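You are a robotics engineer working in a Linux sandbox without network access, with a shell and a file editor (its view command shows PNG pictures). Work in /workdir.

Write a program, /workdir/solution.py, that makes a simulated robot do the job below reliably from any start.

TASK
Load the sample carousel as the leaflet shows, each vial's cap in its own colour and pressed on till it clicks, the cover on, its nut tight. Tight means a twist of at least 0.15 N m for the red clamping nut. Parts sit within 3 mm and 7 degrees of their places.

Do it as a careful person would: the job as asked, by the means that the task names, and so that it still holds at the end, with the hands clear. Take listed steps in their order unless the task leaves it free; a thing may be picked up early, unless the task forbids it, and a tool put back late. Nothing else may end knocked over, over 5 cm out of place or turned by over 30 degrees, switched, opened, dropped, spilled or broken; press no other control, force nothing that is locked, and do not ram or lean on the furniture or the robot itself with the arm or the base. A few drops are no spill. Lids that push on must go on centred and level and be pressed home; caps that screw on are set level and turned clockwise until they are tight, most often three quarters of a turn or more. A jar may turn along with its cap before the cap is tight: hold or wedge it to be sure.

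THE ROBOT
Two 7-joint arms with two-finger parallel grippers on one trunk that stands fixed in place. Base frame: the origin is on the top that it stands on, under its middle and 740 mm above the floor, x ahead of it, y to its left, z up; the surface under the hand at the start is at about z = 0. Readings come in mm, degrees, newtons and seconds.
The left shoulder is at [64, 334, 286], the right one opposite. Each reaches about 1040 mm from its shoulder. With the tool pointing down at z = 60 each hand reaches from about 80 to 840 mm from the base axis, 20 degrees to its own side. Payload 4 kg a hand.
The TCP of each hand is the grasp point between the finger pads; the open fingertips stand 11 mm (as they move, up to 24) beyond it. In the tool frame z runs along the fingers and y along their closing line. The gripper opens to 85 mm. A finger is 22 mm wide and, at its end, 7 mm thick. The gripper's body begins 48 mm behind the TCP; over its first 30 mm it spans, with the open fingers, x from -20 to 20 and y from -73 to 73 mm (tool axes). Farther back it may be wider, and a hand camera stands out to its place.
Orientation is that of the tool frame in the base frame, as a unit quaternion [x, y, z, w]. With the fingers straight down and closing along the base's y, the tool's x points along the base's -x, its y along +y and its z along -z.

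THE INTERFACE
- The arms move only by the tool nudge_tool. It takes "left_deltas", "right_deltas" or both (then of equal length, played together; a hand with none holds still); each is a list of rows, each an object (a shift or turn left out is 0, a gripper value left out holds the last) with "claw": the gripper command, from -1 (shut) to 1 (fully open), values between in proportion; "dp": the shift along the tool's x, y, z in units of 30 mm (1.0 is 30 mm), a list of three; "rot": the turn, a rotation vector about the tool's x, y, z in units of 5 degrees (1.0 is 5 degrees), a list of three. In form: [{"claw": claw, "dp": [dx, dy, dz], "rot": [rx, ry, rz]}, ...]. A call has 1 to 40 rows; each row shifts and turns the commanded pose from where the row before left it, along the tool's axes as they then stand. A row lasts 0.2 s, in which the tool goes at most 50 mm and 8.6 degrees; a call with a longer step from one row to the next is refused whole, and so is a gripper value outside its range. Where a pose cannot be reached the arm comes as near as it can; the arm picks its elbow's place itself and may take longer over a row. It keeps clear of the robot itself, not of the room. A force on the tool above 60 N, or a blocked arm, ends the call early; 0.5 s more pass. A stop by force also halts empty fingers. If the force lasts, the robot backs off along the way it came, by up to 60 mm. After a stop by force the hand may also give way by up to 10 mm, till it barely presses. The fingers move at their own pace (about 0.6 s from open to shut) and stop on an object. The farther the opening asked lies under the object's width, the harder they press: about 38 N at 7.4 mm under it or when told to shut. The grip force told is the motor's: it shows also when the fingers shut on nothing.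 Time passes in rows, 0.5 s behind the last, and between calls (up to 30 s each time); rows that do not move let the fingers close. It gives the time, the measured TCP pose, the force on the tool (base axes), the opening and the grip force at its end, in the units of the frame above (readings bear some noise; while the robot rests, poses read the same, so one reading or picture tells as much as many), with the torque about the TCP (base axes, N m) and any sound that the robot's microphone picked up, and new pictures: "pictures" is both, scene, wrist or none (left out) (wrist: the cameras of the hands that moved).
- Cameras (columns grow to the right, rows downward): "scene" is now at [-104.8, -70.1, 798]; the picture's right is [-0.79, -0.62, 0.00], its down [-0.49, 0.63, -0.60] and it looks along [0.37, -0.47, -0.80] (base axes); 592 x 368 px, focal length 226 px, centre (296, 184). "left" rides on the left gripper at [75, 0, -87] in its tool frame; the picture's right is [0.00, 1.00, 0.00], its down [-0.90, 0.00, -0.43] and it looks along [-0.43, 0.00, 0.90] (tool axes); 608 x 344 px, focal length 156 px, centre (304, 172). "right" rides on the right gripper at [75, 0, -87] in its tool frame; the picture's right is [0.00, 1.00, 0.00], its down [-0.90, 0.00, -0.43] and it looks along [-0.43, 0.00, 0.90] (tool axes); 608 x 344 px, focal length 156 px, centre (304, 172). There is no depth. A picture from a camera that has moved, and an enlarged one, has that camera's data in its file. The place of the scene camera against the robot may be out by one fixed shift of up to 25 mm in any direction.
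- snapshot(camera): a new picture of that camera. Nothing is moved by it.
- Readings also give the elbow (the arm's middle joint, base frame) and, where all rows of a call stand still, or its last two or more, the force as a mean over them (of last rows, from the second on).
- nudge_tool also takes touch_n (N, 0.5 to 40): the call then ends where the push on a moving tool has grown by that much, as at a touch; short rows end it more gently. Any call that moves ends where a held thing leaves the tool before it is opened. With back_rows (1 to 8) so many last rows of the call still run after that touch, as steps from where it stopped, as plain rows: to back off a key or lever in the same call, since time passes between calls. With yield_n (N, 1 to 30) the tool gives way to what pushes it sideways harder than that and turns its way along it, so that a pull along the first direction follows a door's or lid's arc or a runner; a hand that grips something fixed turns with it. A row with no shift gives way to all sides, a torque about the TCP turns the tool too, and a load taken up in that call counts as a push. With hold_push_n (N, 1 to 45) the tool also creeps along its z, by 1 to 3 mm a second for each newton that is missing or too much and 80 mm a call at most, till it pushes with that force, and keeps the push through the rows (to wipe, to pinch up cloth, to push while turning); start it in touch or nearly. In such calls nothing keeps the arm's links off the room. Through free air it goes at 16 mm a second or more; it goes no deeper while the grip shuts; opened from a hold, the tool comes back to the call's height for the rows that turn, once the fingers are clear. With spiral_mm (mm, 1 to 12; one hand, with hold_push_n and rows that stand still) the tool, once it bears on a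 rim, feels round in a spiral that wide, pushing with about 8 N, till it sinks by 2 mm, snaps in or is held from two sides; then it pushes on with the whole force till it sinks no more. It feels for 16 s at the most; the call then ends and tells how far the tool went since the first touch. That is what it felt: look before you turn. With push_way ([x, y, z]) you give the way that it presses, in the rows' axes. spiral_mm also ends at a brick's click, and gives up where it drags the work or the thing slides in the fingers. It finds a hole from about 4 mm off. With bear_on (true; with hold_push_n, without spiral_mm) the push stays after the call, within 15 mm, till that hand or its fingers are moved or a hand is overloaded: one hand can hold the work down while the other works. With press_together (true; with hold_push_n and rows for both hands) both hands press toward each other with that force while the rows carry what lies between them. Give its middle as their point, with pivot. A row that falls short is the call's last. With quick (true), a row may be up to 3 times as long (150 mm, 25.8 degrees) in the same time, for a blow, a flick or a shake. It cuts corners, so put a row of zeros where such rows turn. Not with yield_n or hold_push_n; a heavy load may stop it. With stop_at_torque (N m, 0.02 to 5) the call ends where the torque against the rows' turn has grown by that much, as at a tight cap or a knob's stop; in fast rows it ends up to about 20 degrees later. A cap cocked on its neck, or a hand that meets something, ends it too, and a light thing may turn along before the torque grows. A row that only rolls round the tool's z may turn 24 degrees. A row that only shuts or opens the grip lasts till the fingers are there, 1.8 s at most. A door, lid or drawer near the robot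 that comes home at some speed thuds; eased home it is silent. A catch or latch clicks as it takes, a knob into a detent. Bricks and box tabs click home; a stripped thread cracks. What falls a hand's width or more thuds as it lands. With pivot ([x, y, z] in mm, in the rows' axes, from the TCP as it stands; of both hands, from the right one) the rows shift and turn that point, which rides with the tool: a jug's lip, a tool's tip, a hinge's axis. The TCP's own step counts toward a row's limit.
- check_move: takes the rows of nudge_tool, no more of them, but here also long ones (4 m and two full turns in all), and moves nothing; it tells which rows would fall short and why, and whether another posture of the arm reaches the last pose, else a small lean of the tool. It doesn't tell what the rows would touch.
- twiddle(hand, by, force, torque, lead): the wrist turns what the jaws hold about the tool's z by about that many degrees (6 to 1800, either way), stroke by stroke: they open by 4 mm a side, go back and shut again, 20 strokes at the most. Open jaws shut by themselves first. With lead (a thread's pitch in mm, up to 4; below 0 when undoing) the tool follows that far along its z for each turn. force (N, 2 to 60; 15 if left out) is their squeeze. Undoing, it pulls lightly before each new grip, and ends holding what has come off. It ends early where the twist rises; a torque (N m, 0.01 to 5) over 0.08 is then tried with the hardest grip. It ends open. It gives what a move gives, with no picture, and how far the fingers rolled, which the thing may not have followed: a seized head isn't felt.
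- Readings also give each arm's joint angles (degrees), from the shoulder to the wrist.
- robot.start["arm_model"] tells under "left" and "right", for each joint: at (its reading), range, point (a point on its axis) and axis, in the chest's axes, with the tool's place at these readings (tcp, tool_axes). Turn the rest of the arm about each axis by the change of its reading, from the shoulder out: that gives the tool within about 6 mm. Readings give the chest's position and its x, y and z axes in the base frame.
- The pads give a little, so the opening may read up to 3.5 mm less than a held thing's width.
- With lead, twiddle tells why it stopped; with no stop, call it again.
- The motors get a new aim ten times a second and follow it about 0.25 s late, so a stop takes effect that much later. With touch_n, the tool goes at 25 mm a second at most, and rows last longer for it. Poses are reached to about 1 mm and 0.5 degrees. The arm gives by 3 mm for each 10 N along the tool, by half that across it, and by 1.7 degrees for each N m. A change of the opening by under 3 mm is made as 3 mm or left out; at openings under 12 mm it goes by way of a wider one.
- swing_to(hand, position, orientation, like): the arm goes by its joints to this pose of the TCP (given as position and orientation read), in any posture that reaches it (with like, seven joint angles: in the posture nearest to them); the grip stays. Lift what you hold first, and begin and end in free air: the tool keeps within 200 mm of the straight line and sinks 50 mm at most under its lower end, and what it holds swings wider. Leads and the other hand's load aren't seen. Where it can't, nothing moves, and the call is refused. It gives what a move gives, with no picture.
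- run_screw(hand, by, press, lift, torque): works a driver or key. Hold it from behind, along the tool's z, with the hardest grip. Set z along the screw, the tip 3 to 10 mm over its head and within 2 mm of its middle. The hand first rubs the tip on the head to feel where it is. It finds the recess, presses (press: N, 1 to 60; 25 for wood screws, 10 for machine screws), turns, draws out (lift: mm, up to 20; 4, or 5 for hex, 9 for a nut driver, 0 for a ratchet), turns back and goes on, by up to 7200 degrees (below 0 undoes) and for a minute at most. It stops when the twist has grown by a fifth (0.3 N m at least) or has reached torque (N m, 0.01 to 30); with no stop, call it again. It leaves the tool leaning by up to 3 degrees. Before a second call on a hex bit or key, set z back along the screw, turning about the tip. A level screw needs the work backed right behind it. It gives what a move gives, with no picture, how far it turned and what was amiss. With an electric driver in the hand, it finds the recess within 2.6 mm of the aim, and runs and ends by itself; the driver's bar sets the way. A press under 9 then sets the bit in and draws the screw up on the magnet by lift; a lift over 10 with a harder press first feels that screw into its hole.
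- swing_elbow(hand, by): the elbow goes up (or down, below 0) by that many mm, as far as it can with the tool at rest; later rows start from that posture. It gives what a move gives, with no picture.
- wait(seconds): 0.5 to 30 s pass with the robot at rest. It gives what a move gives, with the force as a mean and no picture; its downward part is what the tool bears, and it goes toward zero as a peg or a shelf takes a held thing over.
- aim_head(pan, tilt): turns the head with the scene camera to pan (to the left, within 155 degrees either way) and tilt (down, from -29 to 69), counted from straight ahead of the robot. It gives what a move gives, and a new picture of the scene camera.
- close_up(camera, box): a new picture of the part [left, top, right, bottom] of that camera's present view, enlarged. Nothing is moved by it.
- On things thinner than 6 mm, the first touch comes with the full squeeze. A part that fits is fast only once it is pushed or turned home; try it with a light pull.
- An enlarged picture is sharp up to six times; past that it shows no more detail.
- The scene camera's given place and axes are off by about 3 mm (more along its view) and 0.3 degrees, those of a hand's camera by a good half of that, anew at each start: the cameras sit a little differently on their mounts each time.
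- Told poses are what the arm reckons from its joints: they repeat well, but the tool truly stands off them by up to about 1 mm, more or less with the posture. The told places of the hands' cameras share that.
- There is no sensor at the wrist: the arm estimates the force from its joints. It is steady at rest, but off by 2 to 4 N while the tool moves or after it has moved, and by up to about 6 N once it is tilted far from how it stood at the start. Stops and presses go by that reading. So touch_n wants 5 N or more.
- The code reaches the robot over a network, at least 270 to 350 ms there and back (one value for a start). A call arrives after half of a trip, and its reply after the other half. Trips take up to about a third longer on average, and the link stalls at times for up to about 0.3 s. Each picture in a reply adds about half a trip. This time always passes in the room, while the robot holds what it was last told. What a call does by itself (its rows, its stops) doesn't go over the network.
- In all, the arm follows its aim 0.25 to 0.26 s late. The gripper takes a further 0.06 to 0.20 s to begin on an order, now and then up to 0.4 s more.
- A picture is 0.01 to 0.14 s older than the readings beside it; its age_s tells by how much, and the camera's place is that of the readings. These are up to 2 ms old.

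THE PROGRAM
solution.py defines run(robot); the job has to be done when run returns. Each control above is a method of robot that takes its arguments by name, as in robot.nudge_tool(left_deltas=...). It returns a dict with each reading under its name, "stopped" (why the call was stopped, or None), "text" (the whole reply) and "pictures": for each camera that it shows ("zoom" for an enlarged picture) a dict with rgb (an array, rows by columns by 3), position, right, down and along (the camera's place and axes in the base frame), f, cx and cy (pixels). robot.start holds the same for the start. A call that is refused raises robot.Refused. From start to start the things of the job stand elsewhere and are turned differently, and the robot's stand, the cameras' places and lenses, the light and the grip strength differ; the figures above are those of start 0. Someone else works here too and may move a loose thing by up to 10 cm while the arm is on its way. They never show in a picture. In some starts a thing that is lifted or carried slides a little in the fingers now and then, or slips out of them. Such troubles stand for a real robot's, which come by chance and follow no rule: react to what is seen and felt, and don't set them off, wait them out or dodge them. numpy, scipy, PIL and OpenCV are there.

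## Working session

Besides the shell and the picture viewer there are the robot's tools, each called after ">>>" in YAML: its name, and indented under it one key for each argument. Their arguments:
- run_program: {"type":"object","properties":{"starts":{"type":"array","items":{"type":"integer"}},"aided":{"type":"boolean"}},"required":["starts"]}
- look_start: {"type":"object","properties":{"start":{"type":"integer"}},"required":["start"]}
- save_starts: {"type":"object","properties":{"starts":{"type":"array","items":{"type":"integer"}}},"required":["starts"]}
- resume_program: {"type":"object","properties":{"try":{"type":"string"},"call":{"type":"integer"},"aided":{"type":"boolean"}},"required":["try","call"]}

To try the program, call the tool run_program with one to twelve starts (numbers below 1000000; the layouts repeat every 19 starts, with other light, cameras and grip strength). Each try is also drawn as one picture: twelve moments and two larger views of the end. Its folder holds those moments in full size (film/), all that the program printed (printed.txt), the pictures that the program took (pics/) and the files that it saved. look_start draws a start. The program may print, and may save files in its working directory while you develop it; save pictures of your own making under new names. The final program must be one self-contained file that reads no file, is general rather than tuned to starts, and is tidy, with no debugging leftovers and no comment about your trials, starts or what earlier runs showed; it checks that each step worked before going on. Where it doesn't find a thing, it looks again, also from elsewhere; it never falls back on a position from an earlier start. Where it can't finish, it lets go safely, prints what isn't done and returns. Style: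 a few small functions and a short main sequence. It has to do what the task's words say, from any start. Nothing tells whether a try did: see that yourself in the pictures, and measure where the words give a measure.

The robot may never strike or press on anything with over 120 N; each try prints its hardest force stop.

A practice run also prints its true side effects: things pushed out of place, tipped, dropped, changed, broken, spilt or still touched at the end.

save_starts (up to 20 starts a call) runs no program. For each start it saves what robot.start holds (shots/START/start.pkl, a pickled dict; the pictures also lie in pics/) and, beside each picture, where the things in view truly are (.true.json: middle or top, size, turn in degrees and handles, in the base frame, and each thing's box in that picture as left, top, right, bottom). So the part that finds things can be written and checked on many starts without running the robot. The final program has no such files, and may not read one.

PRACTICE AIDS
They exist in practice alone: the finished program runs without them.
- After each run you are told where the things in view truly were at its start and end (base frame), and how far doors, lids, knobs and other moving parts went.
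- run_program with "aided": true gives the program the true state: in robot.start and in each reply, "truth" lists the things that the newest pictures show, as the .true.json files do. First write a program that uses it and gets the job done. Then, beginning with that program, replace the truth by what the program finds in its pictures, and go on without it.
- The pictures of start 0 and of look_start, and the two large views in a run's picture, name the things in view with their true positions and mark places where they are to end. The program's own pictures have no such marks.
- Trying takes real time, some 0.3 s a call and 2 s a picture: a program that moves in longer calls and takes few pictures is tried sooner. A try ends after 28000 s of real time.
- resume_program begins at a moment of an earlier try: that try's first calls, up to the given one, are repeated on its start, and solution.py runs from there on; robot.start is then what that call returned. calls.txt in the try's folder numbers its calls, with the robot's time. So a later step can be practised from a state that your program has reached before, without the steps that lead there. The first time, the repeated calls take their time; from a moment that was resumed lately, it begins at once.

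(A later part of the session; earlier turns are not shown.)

```bash
cd /workdir && cat src/a_base.py src/b_see.py
```

```text
"""Loads the sample carousel with the right arm: vials, caps, cover and nut, in the leaflet's order.

Lengths are in mm. A pose is a 4 x 4 matrix; a part's pose has its origin in the middle of the
part's underside and its z along the part's axis.
"""
from collections import Counter
from contextlib import suppress
from copy import copy
from dataclasses import dataclass, field, replace
from heapq import heapify, heappop, heappush
from itertools import combinations, product

import cv2
import numpy as np
from scipy import ndimage
from scipy.optimize import least_squares
from scipy.spatial.transform import Rotation

# The leaflet: colours of holes 1 to 7, counter-clockwise from the red pointer.
COLOURS = ["white", "blue", "blue", "orange", "green", "orange", "orange"]
# The twist (N m) from which the nut counts as tight, with some reserve over the 0.15 that is asked.
TIGHT = 0.22

SHOULDER = np.array([58.0, -335.0, 286.0])
UP = np.array([0.0, 0.0, 1.0])
DOWNWARD = np.diag([-1.0, 1.0, -1.0, 1.0])
CAMERA = np.array([[0, -0.9026, -0.4305, 75], [1, 0, 0, 0], [0, -0.4305, 0.9026, -87.4], [0, 0, 0, 1]])


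class Trouble(Exception):
    """A step that did not work."""


# ---------------------------------------------------------------- poses

def pose(shift=(0, 0, 0), turn=(0, 0, 0)):
    """The pose with this shift and this rotation vector (degrees)."""
    matrix = np.eye(4)
    matrix[:3, :3] = Rotation.from_rotvec(turn, degrees=True).as_matrix()
    matrix[:3, 3] = shift
    return matrix


def spin(angle):
    return pose(turn=(0, 0, angle))


def raised(start, height):
    return pose((0, 0, height)) @ start


def apply(matrix, points):
    return np.asarray(points) @ matrix[:3, :3].T + matrix[:3, 3]


def toward(angle):
    """Level unit vectors at these bearings (degrees)."""
    angle = np.radians(angle)
    return np.stack([np.cos(angle), np.sin(angle), 0 * angle], -1)


def ring(centre, radius, count=24):
    return np.asarray(centre) + radius * toward(np.arange(count) * 360 / count)


def bearing(vector):
    return np.degrees(np.arctan2(vector[1], vector[0]))


def tilt(axis):
    """The angle between a unit vector and straight up."""
    return np.degrees(np.arccos(np.clip(axis[2], -1, 1)))


def tipping(axis):
    """The rotation vector that tips straight up onto this axis."""
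    return toward(bearing(axis) + 90) * tilt(axis)


def distance(first, second):
    return np.linalg.norm(first[:3, 3] - second[:3, 3])


def alike(first, second, length, angle):
    """Whether two poses differ by less than this length and this angle."""
    turn = Rotation.from_matrix(first[:3, :3].T @ second[:3, :3]).magnitude()
    return distance(first, second) < length and np.degrees(turn) < angle


def upright(place, yaw):
    return pose(place) @ spin(yaw) @ DOWNWARD


def wrist(tool):
    return apply(tool, (0, 0, -310)) - SHOULDER


def split(tool):
    """A tool pose as radius and bearing from the shoulder, height, tipping, and yaw within the last joint's range."""
    out = tool[:3, 3] - SHOULDER
    lean = tipping(-tool[:3, 2])
    yaw = bearing((pose(turn=-lean) @ tool @ DOWNWARD)[:3, 0])
    outward = bearing(wrist(tool))
    return np.array([np.hypot(*out[:2]), bearing(out), out[2], *lean, outward + (yaw - outward) % 360])


def join(numbers):
    radius, angle, height, *lean, yaw = numbers
    return pose(SHOULDER + radius * toward(angle) + height * UP, lean) @ spin(yaw) @ DOWNWARD


def between(start, end, step, turn):
    """The poses after the start on the way to the end, at most a step and a turn apart."""
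    first, way = split(start), split(end) - split(start)
    length = max(distance(start, end), np.radians(abs(way[1])) * (first[0] + max(way[0], 0)))
    count = int(max(length / step, np.linalg.norm(way[3:]) / turn)) + 1
    return [join(first + way * i / count) for i in range(1, count + 1)]


def twist(tool):
    """About how far the last joint stands from its middle."""
    return abs(split(tool)[6] - bearing(wrist(tool)) - 180)


def joints(tool):
    """The bends of shoulder and elbow, the forearm's roll and the wrist's bend, with the elbow right on top."""
    out, length = wrist(tool), np.linalg.norm(wrist(tool))
    cosines = [(near ** 2 + length ** 2 - far ** 2) / (2 * near * length) for near, far in ((420, 314), (314, 420))]
    upper, lower = np.degrees(np.arccos(np.clip(cosines, -1, 1)))
    forearm = spin(bearing(out)) @ pose(turn=(0, tilt(out / length) + lower, 0))
    fingers = forearm[:3, :3].T @ tool[:3, 2]
    return np.array([tilt(out / length) - upper, upper + lower, bearing(fingers), tilt(fingers)])


def within_reach(tool):
    """Whether the arm gets there with its elbow ahead of the shoulder and no joint near its stop."""
    return 252 < np.linalg.norm(wrist(tool)) < 728 and joints(tool)[0] > 3.4 and twist(tool) < 155


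def strain(tool):
    """How awkward a pose is: little for a twisted wrist, much for a lean that takes joints out of their easy range."""
    excess = abs(np.append(joints(tool), twist(tool)) - (60, 65, 0, 62, 0)) - (50, 65, 45, 42, 125)
    return twist(tool) / 500 + tilt(-tool[:3, 2]) / 45 * excess.clip(0).sum() / 15


# ---------------------------------------------------------------- the arm

class Arm:
    """The right arm. It keeps track of the commanded pose, to which the robot adds the rows."""

    def __init__(self, robot):
        self.robot = robot
        self.reply = robot.start
        self.aim = self.pose
        self.heard = ""

    @property
    def pose(self):
        turn = Rotation.from_quat(self.reply["right_orientation"]).as_rotvec(degrees=True)
        return pose(self.reply["right_position"], turn)

    @property
    def opening(self):
        return self.reply["right_gripper_width"]

    def rows(self, goals, step, turn):
        rows, last = [], self.aim
        for goal in goals:
            for here in between(last, goal, step, turn):
                change, last = np.linalg.inv(last) @ here, here
                rotation = Rotation.from_matrix(change[:3, :3]).as_rotvec(degrees=True)
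                rows.append({"dp": (change[:3, 3] / 30).tolist(), "rot": (rotation / 5).tolist()})
        return rows

    def play(self, rows, **options):
        for i in range(0, len(rows), 40):
            self.reply = self.robot.nudge_tool(right_deltas=rows[i:i + 40], **options)
            self.heard += str(self.reply.get("heard") or "")
            if self.reply["stopped"]:
                break

    def move(self, *goals, step=35, **options):
        """Goes through these poses and tells whether it arrived."""
        self.play(self.rows(goals, step, 8), **options)
        miss = split(self.pose) - split(goals[-1])
        arrived = not self.reply["stopped"] and alike(self.pose, goals[-1], 2.2, 1.5)
        self.aim = join(split(goals[-1]) + 0.25 * miss) if arrived else self.pose
        return arrived

    def approach(self, goal, *heights):
        """Comes down over the goal by these heights, and makes up at each for what the last move missed."""
        for height in heights:
            self.aim = self.pose
            self.move(raised(goal, height), step=20)

    def rise(self, height, step=12, **options):
        """Goes straight up, or down, by this much."""
        self.move(raised(self.aim, height), step=step, **options)
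        self.aim = self.pose

    def can_reach(self, *goals):
        reply = self.robot.check_move(right_deltas=[row for row in self.rows(goals, 150, 25) if row])
        return "right hand would fall short" not in reply

    def grip(self, width):
        self.play([{"claw": float(np.clip(width / 42.5 - 1, -1, 1))}])

    def picture(self, points=None):
        """A picture of the hand camera, enlarged to just hold these points."""
        if points is None:
            return self.robot.snapshot(camera="right")["pictures"]["right"]
        seen = apply(np.linalg.inv(self.pose @ CAMERA), points)
        pixels = np.clip(155.8 * seen[:, :2] / np.maximum(seen[:, 2:], 1) + (304, 172), 0, (608, 344))
        size = np.array([608, 344]) * max(*np.ptp(pixels, axis=0) / (608, 344), 1 / 6)
        corner = np.clip((pixels.min(0) + pixels.max(0) - size) / 2, 0, (608, 344) - size)
        box = np.round([*corner, *(corner + size)]).astype(int).tolist()
        return self.robot.close_up(camera="right", box=box)["pictures"]["zoom"]


# ---------------------------------------------------------------- pictures

# Tints are (log red/green, log blue/green), counted from the bench's own tint.
TINTS = {"blue": (-0.3, 0.57), "green": (-0.48, -0.42), "orange": (0.62, -0.52), "red": (1.0, 0.05),
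                "amber": (0.27, -0.33)}


@dataclass
class Camera:
    """What is learnt about the hand camera: its offset from the told pose, and how it shows the bench."""
    offset: np.ndarray = field(default_factory=pose)
    bench: np.ndarray = field(default_factory=lambda: np.zeros(3))


class View:
    """A picture, held as tint and log brightness, with the pose it was taken from."""

    def __init__(self, picture, camera):
        self.camera, self.f = camera, picture["f"]
        self.centre = np.array([picture["cx"], picture["cy"]]) - 0.5
        self.told = np.eye(4)
        self.told[:3] = np.transpose([picture[key] for key in ("right", "down", "along", "position")])
        logs = np.log(cv2.GaussianBlur(picture["rgb"].astype(np.float32), (0, 0), 0.6) + 4)
        self.shades = logs @ np.float32([[1, 0, 1 / 3], [-1, -1, 1 / 3], [0, 1, 1 / 3]])

    @property
    def pose(self):
        return self.told @ self.camera.offset

    def pixels(self, points):
        seen = apply(np.linalg.inv(self.pose), points)
        return np.float32(self.f * seen[..., :2] / np.maximum(seen[..., 2:], 1e-3) + self.centre)

    def sample(self, points):
        """The shades seen at a two-dimensional array of points; not a number outside the picture."""
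        shades = cv2.remap(self.shades, self.pixels(points), None, cv2.INTER_LINEAR, borderValue=(np.nan,) * 3)
        return shades - np.float32(self.camera.bench)

    def shows(self, point):
        return all(0 < self.pixels(point)) and all(self.pixels(point) < self.shades.shape[1::-1])

    def without(self, *bodies):
        """The view with all blanked that these bodies, each given by points, may hide."""
        view, mask = copy(self), np.zeros(self.shades.shape[:2], np.uint8)
        for points in bodies:
            cv2.fillConvexPoly(mask, cv2.convexHull(np.int32(self.pixels(points).clip(-9999, 9999))), 1)
        view.shades = np.where(mask[..., None], np.float32(np.nan), self.shades)
        return view


def likeness(shades, colour):
    """How much each shade looks like the colour, or like the bench, from 0 to 1."""
    a, b, light = np.moveaxis(shades, -1, 0)
    if colour in TINTS:
        p, q = TINTS[colour]
        return np.clip((a * p + b * q - 1.3 * abs(a * q - b * p)) / (p * p + q * q) * 1.4, 0, 1)
    if colour == "white":
        label = np.minimum(20 * (a - b) + 1.2, 4 + 3 * light).clip(0, 0.6)
        return np.clip(np.minimum.reduce([np.maximum(label, 6 * light - 0.5), 16 * (a + b) - 0.7, 3.5 - 14 * a]), 0, 1)
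    return np.exp(-(np.hypot(a, b) / 0.065) ** 3) * np.clip(4.2 + 3 * light, 0, 1)


# ---------------------------------------------------------------- shapes

@dataclass(frozen=True)
class Kind:
    """A round part: its radius and height, the coloured band, the band that is gripped, and a spot on its top."""
    name: str
    radius: float
    height: float
    band: tuple
    grip: tuple = ()
    spot: float = 0
    solid: bool = True

    def outline(self, eye):
        """Lines that run counter-clockwise round the coloured face, as seen from the eye."""
        low, high = self.band
        half = np.degrees(np.arccos(min(1, self.radius / np.hypot(*eye[:2]))))
        left, right = bearing(eye) - half, bearing(eye) + half
        lines = [arc(self.radius, low, left, right - 360 * (self.solid and eye[2] < low)),
                 arc(self.radius, high, right, left + 360 * (self.solid and eye[2] > high))]
        steps = int((high - low) * np.hypot(*eye[:2]) / np.linalg.norm(eye) / 1.5) + 2
        lines += [np.linspace(lines[i][-1], lines[1 - i][0], steps) for i in (0, 1)]
        if self.spot and eye[2] > self.height:
            lines.append(arc(self.spot, self.height, 360, 0, 1.5))
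        return lines

    def surface(self):
        """Points all over the part."""
        side = [(self.radius, z) for z in np.linspace(0, self.height, int(self.height / 2))]
        ends = product(np.arange(1, self.radius, 2), (0, self.height))
        return np.vstack([arc(radius, z, 0, 360) for radius, z in [*side, *ends]])


def arc(radius, z, start, end, step=2.0, centre=(0, 0, 0)):
    count = int(np.radians(abs(end - start)) * radius / step) + 2
    return radius * toward(np.linspace(start, end, count)) + UP * z + centre


def rectangle(left, front, right, back, z):
    corners = [(left, front, z), (right, front, z), (right, back, z), (left, back, z)]
    return [np.linspace(corners[i - 1], corners[i], 24)[1:-1] for i in range(4)]


class Cover(Kind):
    """The hub, and the clear disc round it."""

    def outline(self, eye):
        return super().outline(eye) + [line[::3] for line in DISC.outline(eye)]

    def surface(self):
        return np.vstack([super().surface(), DISC.surface()])


class Carousel:
    """Its heights: the holes' floor, the top, the undersides of a cap, the cover and the nut, and the pin's tip."""
    name, radius = "carousel", 72
    floor, top, capped, covered, clamped, tip = 7.5, 24, 45, 52, 90.3, 99
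    holes = 52 * toward(45 * np.arange(8))

    def outline(self, eye):
        rims = [arc(11.8, self.top, 0, 360, 4, hole) for hole in self.holes]
        return rims + [arc(self.radius, self.top, 0, 360, 6), arc(12.1, 63.5, 0, 360, 3), arc(3.2, self.tip, 0, 360)]

    def surface(self):
        steps = [(self.radius, self.top), (12, 64), (4, self.tip)]
        return np.vstack([ring(UP * z, r, 240) for radius, z in steps for r in np.arange(radius, 0, -1.5)])


class Tray:
    name, floor = "tray", 6
    rack, plate = (-88, 0, 88, 88, 20), (-90, -91, 90, 90, 6)
    holes = np.array([(x, y, 0) for x in (-66.6, -22.2, 22.2, 66.6) for y in (21.8, 66.2)])

    def outline(self, eye):
        rims = [arc(12, 20, 0, 360, 6, hole) for hole in self.holes]
        return rims + rectangle(*self.rack) + rectangle(*self.plate)

    def surface(self):
        studs = [arc(radius, 10, 0, 360, 1, -hole) for hole in self.holes for radius in (2, 4, 6, 8)]
        return np.vstack(studs + [np.mgrid[left:right + 1, front:back + 1, z:z + 1].reshape(3, -1).T
                                  for left, front, right, back, z in (self.rack, self.plate)])


VIAL = Kind("vial", 11.1, 47, (5.6, 33.8), (24, 39), solid=False)
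SUNK_VIAL = replace(VIAL, band=(15.4, 33.8))
CAP = Kind("cap", 12.5, 12, (0.3, 11.3), (0, 12), 4.5)
DISC = Kind("disc", 76, 16, (0, 16))
COVER = Cover("cover", 16.6, 34, (16, 33.5), (17, 34), 4.5)
NUT = Kind("nut", 15.6, 16, (0.8, 15.3), (0, 16))
CAROUSEL, TRAY = Carousel(), Tray()


@dataclass(eq=False)
class Thing:
    kind: object
    colour: str
    pose: np.ndarray
    score: float = 0

    @property
    def name(self):
        return f"{self.colour} {self.kind.name}" if self.colour in COLOURS else self.kind.name

    @property
    def middle(self):
        return apply(self.pose, UP * self.kind.height / 2)

    @property
    def lowest(self):
        upright = self.pose[2, 2]
        return self.middle[2] - abs(upright) * self.kind.height / 2 - np.hypot(*self.pose[:2, 2]) * self.kind.radius

    @property
    def points(self):
        return apply(self.pose, self.kind.surface())

    def moved(self, matrix):
        return replace(self, pose=matrix @ self.pose)


# ---------------------------------------------------------------- fitting shapes to pictures

FREE = (30, 30, 30, 40, 40, 40)
LEVEL = (30, 30, 0.01, 0.01, 0.01, 30)
SEATED = (1, 1, 0.2, 0.5, 0.5, 1)
SHIFTED = (5, 5, 0.01, 0.01, 0.01, 0.01)
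GRIPPED = (3, 0.1, 1, 0.1, 6, 0.1)


def edges(thing, view, reach):
    """Outline points, the way across the outline at each, how far off an edge lies, its clearness and blur."""
    eye = view.pose[:3, 3]
    lines = [apply(thing.pose, line) for line in thing.kind.outline(apply(np.linalg.inv(thing.pose), eye))]
    points = np.vstack([(line[1:] + line[:-1]) / 2 for line in lines])
    across = np.cross(points - eye, np.vstack([np.diff(line, axis=0) for line in lines]))
    across /= np.linalg.norm(across, axis=1, keepdims=True) + 1e-9
    pixel = abs((thing.pose[:3, 3] - eye) @ view.pose[:3, 2]) / view.f
    step = max(reach / 14, 0.6 * pixel)
    offsets = step * np.arange(-int(reach / step) - 5, int(reach / step) + 6)
    shades = view.sample(points[:, None] + offsets[:, None] * across[:, None])
    seen = ~np.isnan(shades).any((1, 2))
    points, across, shades = points[seen], across[seen], shades[seen]
    slope = ndimage.gaussian_filter1d(shades * (1, 1, 0.3), 1.2, axis=1, order=1)
    strength = np.linalg.norm(slope, axis=2)
    fitting = np.ones_like(strength)
    if thing.colour in TINTS:
        like = ndimage.uniform_filter1d(likeness(shades, thing.colour), 3, axis=1)
        fitting = np.roll(like, 3, 1) * (1.1 - np.roll(like, -3, 1))
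    elif thing.colour == "white":
        fitting = np.roll(np.clip(1.8 - 6 * np.linalg.norm(shades[..., :2] - 0.07, axis=2), 0.1, 1), 3, 1)
    peaks = (strength >= np.roll(strength, 1, 1)) & (strength > np.roll(strength, -1, 1))
    merit = np.sqrt(strength) * fitting * peaks * np.exp(-0.7 * (offsets / reach) ** 2)
    each, best = np.arange(len(points)), merit[:, 4:-4].argmax(1) + 4
    before, at, after = (strength[each, best + i] for i in (-1, 0, 1))
    between = np.clip((after - before) / (2 * (2 * at - before - after) + 1e-9), -0.5, 0.5)
    clear = np.minimum(at / 0.012, 1) ** 2 * np.minimum(fitting[each, best] * 2.5, 1) * peaks[each, best]
    return points, across, offsets[best] + step * between, clear, np.full(len(points), 0.12 + 0.5 * pixel)


def fit(thing, views, slack=FREE, reach=6, calibrate=False):
    """The thing moved so that its outline lies on the edges in the views; its score is the share that does.

    Slack is how far it may plausibly be off, in x, y, z (mm) and about them (degrees). Each view may
    also be off by a little shift of its own. With calibrate the camera's offset is fitted too.
    """
    views = [view for view in views if view.shows(thing.pose[:3, 3])]
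    if not views:
        return replace(thing, score=0)
    drifts = np.repeat([distance(view.pose, thing.pose) / 400 for view in views], 3)
    stiffness = 1 / np.array([*slack, *((5, 5, 5, 0.2, 0.2, 0.2) if calibrate else (1e-6,) * 6), *drifts]) ** 2
    total = np.zeros(len(stiffness))
    for span in np.geomspace(reach, 1.5, 6):
        rows, found = [], []
        for i, view in enumerate(views):
            shifted = replace(thing, pose=pose(total[12 + 3 * i:][:3]) @ thing.pose)
            points, across, *rest = edges(shifted, view, span)
            own = np.radians(np.cross(points - thing.pose[:3, 3], across))
            eye = np.radians(np.cross(points - view.pose[:3, 3], across))
            rows.append(np.hstack([across, own, -across @ view.pose[:3, :3], -eye @ view.pose[:3, :3],
                                   np.kron(np.eye(len(views))[i], across)]))
            found.append(rest)
        rows, (offsets, clear, blur) = np.vstack(rows), np.hstack(found)
        change = np.zeros(len(total))
        for width in (span, span / 3, span / 6, span / 6):
            weights = clear / (1 + ((offsets - rows @ change) / (blur + width)) ** 2) ** 2 / (blur + span / 8) ** 2
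            change = np.linalg.solve(rows.T * weights @ rows + np.diag(stiffness),
                                     rows.T @ (weights * offsets) - stiffness * total)
        total += change
        origin = pose(thing.pose[:3, 3])
        thing = replace(thing, pose=origin @ pose(change[:3], change[3:6]) @ np.linalg.inv(origin) @ thing.pose)
        if calibrate:
            views[0].camera.offset = views[0].camera.offset @ pose(change[6:9], change[9:12])
    hits = clear * (abs(offsets - rows @ change) < 0.2 + 1.3 * blur)
    return replace(thing, score=hits.sum() / max(len(hits), 30))
```

```bash
cd /workdir && cat src/c_find.py src/d_room.py src/e_look.py
```

```text
# ---------------------------------------------------------------- finding things

def grid(centre, span, cell):
    x, y = np.mgrid[-span:span:cell, -span:span:cell]
    return np.stack([x + centre[0], y + centre[1], 0.0 * x], -1)


def seeds(views, colour, area, heights, size, count):
    """The places in an area where the views agree best on a patch of this colour, about so many cells wide."""
    layers = []
    for z in heights:
        votes = np.array([likeness(view.sample(area + UP * z), colour) for view in views])
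        layers.append(np.nansum(votes, 0) / np.maximum(np.isfinite(votes).sum(0), len(views) / 2))
    near, wide = (ndimage.gaussian_filter(np.array(layers), (0, s, s)) for s in (size / 4, size))
    patch = (near - wide).max(0)
    peaks = np.argwhere((patch == ndimage.maximum_filter(patch, int(size))) & (patch > 0.1))
    peaks = sorted(peaks, key=lambda at: -patch[tuple(at)])[:count]
    return [area[i, j] + UP * heights[(near - wide)[:, i, j].argmax()] for i, j in peaks]


def placed(kind, colour, middle, axis):
    """The thing with the middle of its coloured band at this place."""
    return Thing(kind, colour, pose(middle, tipping(axis)) @ pose(-UP * np.mean(kind.band)))


def printed_end(vial, views):
    """Above zero if the label has its print toward the vial's mouth, as it should."""
    def unevenness(view, heights):
        side = bearing(apply(np.linalg.inv(vial.pose), view.pose[:3, 3]))
        patch = np.array([arc(VIAL.radius, z, side - 60, side + 60, 0.5) for z in heights])
        return abs(np.diff(view.sample(apply(vial.pose, patch))[..., 2], axis=0)).mean()

    heights = np.arange(22, 33, 0.7)
    return np.nansum([unevenness(view, heights) - unevenness(view, sum(VIAL.band) - heights) for view in views])


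def closed_end(lid, views):
    """Above zero if a cap or the nut has its red middle at the top, as it should."""
    votes = []
    for view, (sign, z) in product(views, ((1, lid.kind.height), (-1, 0))):
        sight = apply(np.linalg.inv(lid.pose), view.pose[:3, 3])
        if sign * sight[2] > 0.3 * np.linalg.norm(sight):
            shades = view.sample(apply(lid.pose, ring(UP * z, 2.5))[None])
            votes.append(sign * (np.mean(likeness(shades, "red") * (shades[..., 2] > -1.1)) - 0.4))
    return np.nansum(votes)


def right_way_round(thing, views):
    plain = thing.kind is COVER or thing.kind is VIAL and thing.pose[2, 2] > 0.98
    if plain or (closed_end if thing.kind.solid else printed_end)(thing, views) >= 0:
        return thing
    return fit(replace(thing, pose=thing.pose @ pose(UP * sum(thing.kind.band), (180, 0, 0))), views, FREE, 3)


def plausibility(thing):
    """The score, less something for a thing that would float or sink, and for white, which any edge may pass for."""
    amiss = 0.05 * max(0, -3 - thing.lowest) + 0.03 * max(0, thing.lowest - 26)
    return thing.score - amiss - 0.2 * (thing.colour == "white")


def settled(thing):
    """The thing put flat on the bench, the tray or the rack, if that is how it nearly lies."""
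    axis = thing.pose[:3, 2]
    slant = 90 * round(tilt(axis) / 90)
    flat = replace(thing, pose=pose(thing.middle, toward(bearing(axis) + 90) * slant) @ pose(-UP * thing.kind.height / 2))
    gap = min((top - flat.lowest for top in (0, TRAY.floor, TRAY.rack[-1])), key=abs)
    return replace(flat, pose=raised(flat.pose, gap)) if abs(tilt(axis) - slant) < 4.5 and abs(gap) < 3 else thing


def identify(views, kinds, colour, seed):
    """The kind and pose that explain the colour at the seed best: standing if that fits, else any way up."""
    found = [fit(Thing(kind, colour, pose([*seed[:2], 3])), views, FREE, 7) for kind in kinds]
    if max(map(plausibility, found)) < 0.72:
        middle = np.array([*seed[:2], max(seed[2], 12)])
        found += [fit(placed(kind, colour, middle, axis), views, FREE, 7) for kind in kinds
                  for axis in (UP, *toward(np.arange(0, 180, 30)))]
    found = [fit(thing, views, FREE, 5) for thing in sorted(found, key=plausibility)[-2:]]
    thing = right_way_round(max(found, key=plausibility), views)
    return settled(replace(thing, score=plausibility(thing)))


def part_in(socket, views):
    """The vial that stands in a hole or the cap that lies on a vial, if any."""
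    if socket[2, 3] > VIAL.height / 2:
        cap = best_of([Thing(CAP, colour, socket) for colour in set(COLOURS)], views, (3, 3, 3, 12, 12, 12), 4, 0.6)
        return cap if cap and closed_end(cap, views) > 0 else None
    mouth = apply(socket, [ring(14 * UP, radius) for radius in (2, 5, 8)])
    dark = np.nanmean([view.sample(mouth)[..., 2] for view in views]) < -0.55
    colours = set(COLOURS) - {"white"} if dark else set(COLOURS)
    return best_of([Thing(SUNK_VIAL, colour, socket) for colour in colours], views, SEATED, 3, 0.5)


def find_parts(views, centre, sockets, possible):
    """The vials and caps round the centre, in sockets or at places that are possible, which all the views show."""
    def in_sight(point):
        return np.linalg.norm((point - centre)[:2]) < 100 and all(view.shows(point) for view in views)

    found = [part for socket in sockets if in_sight(socket[:3, 3]) and (part := part_in(socket, views))]
    for colour in dict.fromkeys(COLOURS):
        for seed in seeds(views, colour, grid(centre, 100, 2), range(3, 40, 4), 10, 8):
            new = all(part.score < 0.6 or np.linalg.norm((part.middle - seed)[:2]) > 18 for part in found)
            if new and in_sight(seed) and possible(seed):
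                found.append(identify(views, (CAP, VIAL), colour, seed))
    return distinct(part for part in found if part.score > 0.5 and in_sight(part.middle) and possible(part.middle))


def distinct(parts):
    """The parts, the surest first, without those that would fill the place of a surer one."""
    kept = []
    for part in sorted(parts, key=lambda part: -part.score):
        if all(np.linalg.norm(part.middle - other.middle) > 17 for other in kept):
            kept.append(part)
    return kept


def best_of(guesses, views, slack, reach, least):
    """The guess that fits the views best, if it scores at least so much."""
    things = [fit(guess, views, slack, reach) for guess in guesses]
    return max((thing for thing in things if thing.score >= least), key=lambda thing: thing.score, default=None)


def pointer_bearing(views, middle):
    rims = np.array([ring(middle + UP * z, radius, 180) for radius in (75, 78, 81) for z in (3, 9)])
    red = np.nansum([likeness(view.sample(rims), "red") for view in views], (0, 1))
    return 2.0 * ndimage.gaussian_filter1d(red, 2, mode="wrap").argmax()


def find_carousel(views, prints):
    middles = [middle for middle, size, _ in prints if abs(size - 138).max() < 16]
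    guesses = [Thing(CAROUSEL, None, pose(middle, (0, 0, pointer_bearing(views, middle)))) for middle in middles]
    return best_of(guesses, views, LEVEL, 7, 0.3)


def find_tray(views, prints):
    guesses = [Thing(TRAY, None, pose(middle, (0, 0, turn + quarter))) for middle, size, turn in prints
               if abs(size - 186).max() < 20 for quarter in (0, 90, 180, 270)]
    return best_of(guesses, views, LEVEL, 9, 0.3)


def find_cover(views):
    discs = [Thing(DISC, "amber", pose([*seed[:2], 6])) for seed in seeds(views, "amber", AREA, [22], 34, 3)]
    guesses = [Thing(COVER, None, fit(disc, views, LEVEL, 20).pose) for disc in discs]
    return best_of(guesses, views, (30, 30, 2, 2, 2, 1), 4, 0.3)


def find_nut(views, possible):
    on_cover = CAROUSEL.covered + DISC.height
    guesses = [Thing(NUT, "red", pose([*place[:2], floor])) for floor in (5, on_cover)
               for place in seeds(views, "red", AREA, floor + np.arange(3, 25, 4), 7, 12) if possible(place)]
    return best_of(guesses, views, (30, 30, 6, 15, 15, 15), 7, 0.3)


# ---------------------------------------------------------------- free room

AREA = grid((480, -520), 520, 4)


def disc(radius):
    return cv2.getStructuringElement(cv2.MORPH_ELLIPSE, (2 * radius + 1,) * 2)


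def bench_shade(views):
    """The most common pale green of the views."""
    shades = np.vstack([view.sample(AREA).reshape(-1, 3) for view in views]) + views[0].camera.bench
    shade = np.array([-0.08, -0.08, 5.0])
    for spread in (0.12, 0.08, 0.05):
        shade = np.median(shades[np.linalg.norm((shades - shade) * (1, 1, 0.08), axis=1) < spread], 0)
    return shade


def footprints(views):
    """Masks of the area: where large things hide the bench, and where small ones do."""
    bare = np.nansum([likeness(view.sample(AREA + 5 * UP), "bench") for view in views], 0)
    taken = cv2.medianBlur(np.uint8(bare < 1.3), 3)
    large = cv2.morphologyEx(taken, cv2.MORPH_OPEN, disc(8))
    return large, cv2.morphologyEx(taken & (1 - cv2.dilate(large, disc(2))), cv2.MORPH_OPEN, disc(1))


def boxes(mask):
    """The middle, size and turn of each patch in a mask."""
    contours = cv2.findContours(mask, cv2.RETR_LIST, cv2.CHAIN_APPROX_NONE)[0]
    found = [cv2.minAreaRect(np.float32(AREA[line[:, 0, 1], line[:, 0, 0], :2])) for line in contours]
    return [(np.array([*middle, 0]), np.add(size, 4), turn) for middle, size, turn in found]


def surroundings(large, known, back):
    """The heights of all else, taken to rise toward the back as steeply as a leaflet stand."""
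    patches, foreign = ndimage.label(large)[0], large > 0
    for thing, reach in known:
        off = np.linalg.norm(AREA - thing.pose[:3, 3], axis=2)
        foreign &= (patches != patches.flat[off.argmin()]) | (off > reach)
    gaps = ndimage.label(~foreign)[0]
    bench = gaps == np.bincount(gaps[~foreign]).argmax()
    heights = np.float32(np.where(bench, 6 * large, 12))
    for step in range(100, 0, -1):
        heights[~bench & ndimage.shift(bench, step * back[:2], order=0)] = min(20 + 7 * step, 280)
    heights[np.linalg.norm(AREA - SHOULDER * (1, 1, 0), axis=2) < 60] = 280
    return heights.repeat(4, 0).repeat(4, 1)


class Room:
    """A height map in millimetre cells, grown sideways by several margins."""

    def __init__(self, ground, things):
        heights = ground.copy()
        for thing in things:
            points = thing.points
            np.maximum.at(heights, self.cells(points), points[:, 2])
        self.maps = np.stack([cv2.dilate(heights, disc(margin)) for margin in (1, 2, 3, 5, 8)], -1)

    @staticmethod
    def cells(points):
        return tuple(np.clip(points[:, :2] - AREA[0, 0, :2] + 2, 0, 4 * len(AREA) - 1).astype(int).T)

    def depth(self, points):
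        """For each margin, how far the points would have to rise to be clear."""
        return (self.maps[self.cells(points)] - points[:, 2:]).max(0)

    def margin(self, points):
        """How many of the margins the points keep."""
        return int((self.depth(points) < -1.5).sum())


def fingertip(opening):
    return np.interp(opening, (25, 50, 85), (24.5, 21.3, 11))


def hand(opening, gripped=85):
    """Points all over the hand, in the tool frame, with the fingertips as far out as they come on closing."""
    tip, gap = fingertip(min(opening, gripped)), opening / 2
    finger = [(-11, 11, gap, gap + 7, tip - 8, tip, 2), (-11, 11, gap, gap + 13, tip - 20, tip - 9, 3),
              (-13, 13, gap, gap + 22, -18, tip - 24, 4), (-16, 16, gap, gap + 33, -45, -18, 5)]
    body = [(-24, 24, 0, 76, -80, -43, 8), (50, 110, 0, 50, -125, -75, 12), (-60, 60, 0, 50, -150, -66, 14),
            (-55, 95, 0, 55, -330, -145, 25)]
    points = np.vstack([list(product(*(np.linspace(box[i], box[i + 1], int((box[i + 1] - box[i]) / box[6]) + 2)
                                       for i in (0, 2, 4)))) for box in finger + body])
    return np.vstack([points, points * (1, -1, 1)])


# ---------------------------------------------------------------- looking and travelling

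# Where the whole bench is looked at from: radius and bearing from the shoulder, and the hand's turn.
ROUND = [(500, -65, 100), (350, -70, 130), (350, -35, 180), (350, 5, 200), (550, 3, 255), (630, -12, 270),
         (630, -32, 270), (630, -32, 90), (630, -52, 90)]


class Workplace:
    """The arm, and what is known of the things on the bench."""

    def __init__(self, robot):
        self.arm, self.camera = Arm(robot), Camera()
        self.ground = np.zeros((4 * len(AREA),) * 2, np.float32)
        self.carousel = self.tray = self.held = self.doubt = None
        self.loose, self.loaded = [], []

    def load(self):
        """What is in the carousel so far."""
        return [thing.moved(self.carousel.pose) for thing in self.loaded]

    def room(self, without=None):
        things = [self.carousel, self.tray, *self.loose, *self.load()]
        return Room(self.ground, [thing for thing in things if thing and thing is not without])

    def lost_hold(self):
        return self.arm.opening < 2 * self.held.kind.radius - 4

    def possible(self, point):
        """Whether a loose part may lie at this point."""
        near = min(np.linalg.norm(point - thing.pose[:3, 3]) for thing in (self.tray, self.carousel)) < 430
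        taken = any(np.linalg.norm((thing.middle - point)[:2]) < 14 and point[2] < thing.middle[2] + 15
                    for thing in self.load())
        return near and not taken and self.ground[Room.cells(point[None])][0] < 10

    def sockets(self):
        """The poses of vials in the holes of the rack and in the carousel's free ones, and of caps on bare vials."""
        places = list(apply(self.tray.pose, TRAY.holes + TRAY.floor * UP))
        for hole in apply(self.carousel.pose, CAROUSEL.holes):
            count = sum(np.linalg.norm((thing.middle - hole)[:2]) < 5 for thing in self.load())
            places += [hole + z * UP for z in (CAROUSEL.floor, CAROUSEL.capped + 3)[count:count + 1]]
        return [pose(place) for place in places]

    def view(self, points=None):
        view = View(self.arm.picture(points), self.camera)
        KEEP(self, view)  #dev
        return view

    def clear_view(self, points, *hiding):
        """A view of the points with the fingers, what they hold and these things blanked."""
        fingers = np.array([point for point in hand(self.arm.opening) if point[2] > -46])
        bodies = [apply(self.arm.pose, fingers[side * fingers[:, 1] > 0]) for side in (1, -1)]
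        if self.held:
            bodies.append(apply(self.arm.pose @ self.held.pose, Kind.surface(self.held.kind)))
        return self.view(points).without(*bodies, *(apply(thing.pose, Kind.surface(thing.kind)) for thing in hiding))

    def travel(self, goal):
        """Takes the hand as low over the goal as is safe even if things have been moved; tells if it got there."""
        def safe_height(tool):
            points = apply(tool, cloud)
            near = self.carousel and np.linalg.norm(points[:, :2] - self.carousel.pose[:2, 3], axis=1) < 110
            below = (np.where(near, CAROUSEL.tip + 8, 62) - points[:, 2]).max()
            return tool[2, 3] + max(0, below, room.depth(points)[-1] + 10)

        cloud, room = hand(self.arm.opening), self.room()
        if self.held:
            cloud = np.vstack([cloud, self.held.points[::5]])
        path = [self.arm.aim, *between(self.arm.aim, goal, 25, 8)]
        heights = [safe_height(tool) for tool in path]
        path = [raised(tool, z - tool[2, 3]) for tool, z in zip(path, ndimage.maximum_filter1d(heights, 5))]
        lift = [path[:1]] if distance(path[0], self.arm.aim) > 8 else []
        end = raised(goal, heights[-1] - goal[2, 3])
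        for leg in *lift, [*path[1:], end]:
            self.arm.move(*leg)
            if self.arm.reply["stopped"]:
                raise Trouble(f"the arm was stopped on its way: {self.arm.reply['stopped']}")
        return alike(self.arm.pose, end, 6, 3)

    def lookouts(self, point):
        """Three poses from which the camera sees the point from different sides, clear of the fingers."""
        room, cloud, options = self.room(), hand(85), []
        for side in range(0, 360, 20):
            for away in (140, 190, 240, 300):
                eye = np.array([*point[:2], 255]) + away * toward(side)
                tools = [upright(eye, side + turn) @ pose(-CAMERA[:3, 3]) for turn in (100, -100)]
                tools = [tool for tool in tools if within_reach(tool) and room.depth(apply(tool, cloud))[-1] < -15]
                if tools:
                    options.append((toward(side), away, min(tools, key=twist)))
                    break

        def merit(trio):
            spread = min(np.linalg.norm(first[0] - second[0]) for first, second in combinations(trio, 2))
            return spread - sum(away / 600 + twist(tool) / 2000 for _, away, tool in trio)

        tools = sorted((tool for *_, tool in max(combinations(options, 3), key=merit, default=())),
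                       key=lambda tool: split(tool)[6])
        return tools[::-1] if tools and split(self.arm.aim)[6] > split(tools[1])[6] else tools

    def look_at(self, point, span):
        """Views of what is round the point, from three sides."""
        views = []
        for tool in self.lookouts(point):
            self.travel(tool)
            views.append(self.view(np.vstack([ring([*point[:2], z], span) for z in (0, 45)])))
        if not views:
            raise Trouble("a thing lies out of sight")
        return views

    def look_round(self):
        """Views of the whole bench from high up."""
        views = []
        self.travel(raised(self.arm.aim, min(330 - self.arm.aim[2, 3], 80)))
        for radius, angle, turn in ROUND:
            self.travel(upright(SHOULDER + radius * toward(angle) + 44 * UP, angle + turn))
            views.append(self.view())
        return views

    def calibrate(self):
        """Looks at the carousel with the hand turned four ways, which tells how the camera sits."""
        middle, views = self.carousel.pose[:3, 3], []
        for turn in (45, 135, 225, 315):
            self.travel(upright(middle + 170 * UP, bearing(middle - SHOULDER) + turn) @ pose((-40, 0, 0)))
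            views.append(self.view(np.vstack([ring(middle + 24 * UP, 92), middle + 104 * UP])))
        for reach in (6, 2):
            self.carousel = fit(self.carousel, views, LEVEL, reach, calibrate=True)
        return self.carousel.score > 0.7

    def explore(self):
        """Finds the carousel, the tray and the cover, and maps what else is on the bench."""
        self.carousel, self.camera.offset = None, pose()
        views = self.look_round()
        self.camera.bench = bench_shade(views)
        large, small = footprints(views)
        self.carousel, self.tray = find_carousel(views, boxes(large)), find_tray(views, boxes(large))
        first = self.carousel
        if not (self.carousel and self.tray and self.calibrate()):
            raise Trouble("the carousel and the tray were not both found")
        self.tray, cover = fit(self.tray, views, LEVEL, 4), find_cover(views)
        if not cover:
            raise Trouble("the cover was not found")
        self.ground = surroundings(large, [(first, 85), (self.tray, 135), (cover, 175)], self.tray.pose[:3, 1])
        self.loose = [cover]
        self.survey(small)

    def missing(self):
        """The names of the vials and caps that are neither loaded nor found."""
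        names = Counter(f"{colour} {kind.name}" for colour in COLOURS for kind in (VIAL, CAP))
        return names - Counter(thing.name for thing in (*self.loaded, *self.loose))

    def examine(self, spot):
        """Looks round a spot for vials and caps, and keeps the surest of each name that are still needed."""
        found = find_parts(self.look_at(spot, 85), spot, self.sockets(), self.possible)
        parts = distinct([*found, *(thing for thing in self.loose if thing.colour in COLOURS)])
        self.loose = [thing for thing in self.loose if thing.colour not in COLOURS]
        for part in parts:
            if part.name in self.missing():
                self.loose.append(part)
        NOTE("examine", spot, [(part.name, part.middle, tilt(part.pose[:3, 2]), part.score) for part in found])  #dev

    def survey(self, small):
        """Looks over the tray, at the small footprints and round the tray, till no vial or cap is missing."""
        middle = self.tray.pose[:3, 3]
        specks = sorted((place for place, size, _ in boxes(small) if size.max() < 90 and self.possible(place)),
                        key=lambda place: np.linalg.norm(place - middle))
        near = [place for place in specks if np.linalg.norm(place - middle) < 240]
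        spots = [self.doubt.middle * (1, 1, 0)] if self.doubt else []
        spots += [*apply(self.tray.pose, [(-48, 48, 0), (48, 48, 0), (48, -48, 0), (-48, -48, 0)]), *near,
                 *ring(middle, 170, 8), *specks[len(near):][:8], self.carousel.pose[:3, 3]]
        done = []
        for spot in spots:
            if self.missing() and all(np.linalg.norm(spot - other) > 62 for other in done):
                done.append(spot)
                if self.lookouts(spot):
                    self.examine(spot)

    def search(self, kind):
        """Looks over the whole bench again for the carousel, and for things of this kind."""
        views = self.look_round()
        large, small = footprints(views)
        self.carousel = find_carousel(views, boxes(large)) or self.carousel
        self.tray = find_tray(views, boxes(large)) or self.tray
        NOTE("search", kind.name, self.carousel.pose[:2, 3], self.carousel.score, self.tray.pose[:2, 3], self.tray.score)  #dev
        if kind.name in ("vial", "cap"):
            self.loose = [thing for thing in self.loose if thing.colour not in COLOURS]
            self.survey(small)
        elif kind in (COVER, NUT):
            self.inspect(find_cover(views) if kind is COVER else find_nut(views, self.possible))
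        self.doubt = None

    def inspect(self, rough):
        """Measures the cover or the nut from near by."""
        if rough:
            self.loose = [thing for thing in self.loose if thing.kind is not rough.kind]
            views = self.look_at(rough.middle, 90 if rough.kind is COVER else 50)
            thing = settled(right_way_round(fit(fit(rough, views, FREE, 9), views, FREE, 4), views))
            if thing.kind is NUT and thing.score < 0.8:
                thing = identify(views, [NUT], "red", rough.middle)
            NOTE("inspect", thing.name, thing.pose[:3, 3], tilt(thing.pose[:3, 2]), thing.score)  #dev
            if thing.score > 0.5:
                self.loose.append(thing)

    def track_carousel(self):
        """Measures the carousel from where the hand is, and tells whether it is still about where it was."""
        middle = self.carousel.pose[:3, 3]
        view = self.clear_view(np.vstack([ring(middle + 24 * UP, 80), middle + 104 * UP]), *self.load())
        seen = fit(self.carousel, [view], (30, 30, 0.01, 0.01, 0.01, 5), 5)
        NOTE("track", seen.score, seen.pose[:2, 3] - middle[:2], bearing(seen.pose[:, 0]) - bearing(self.carousel.pose[:, 0]))  #dev
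        SHOW(view, seen, self.carousel, "track")  #dev
        if seen.score > 0.55:
            self.carousel = seen
        return seen.score > 0.55
```

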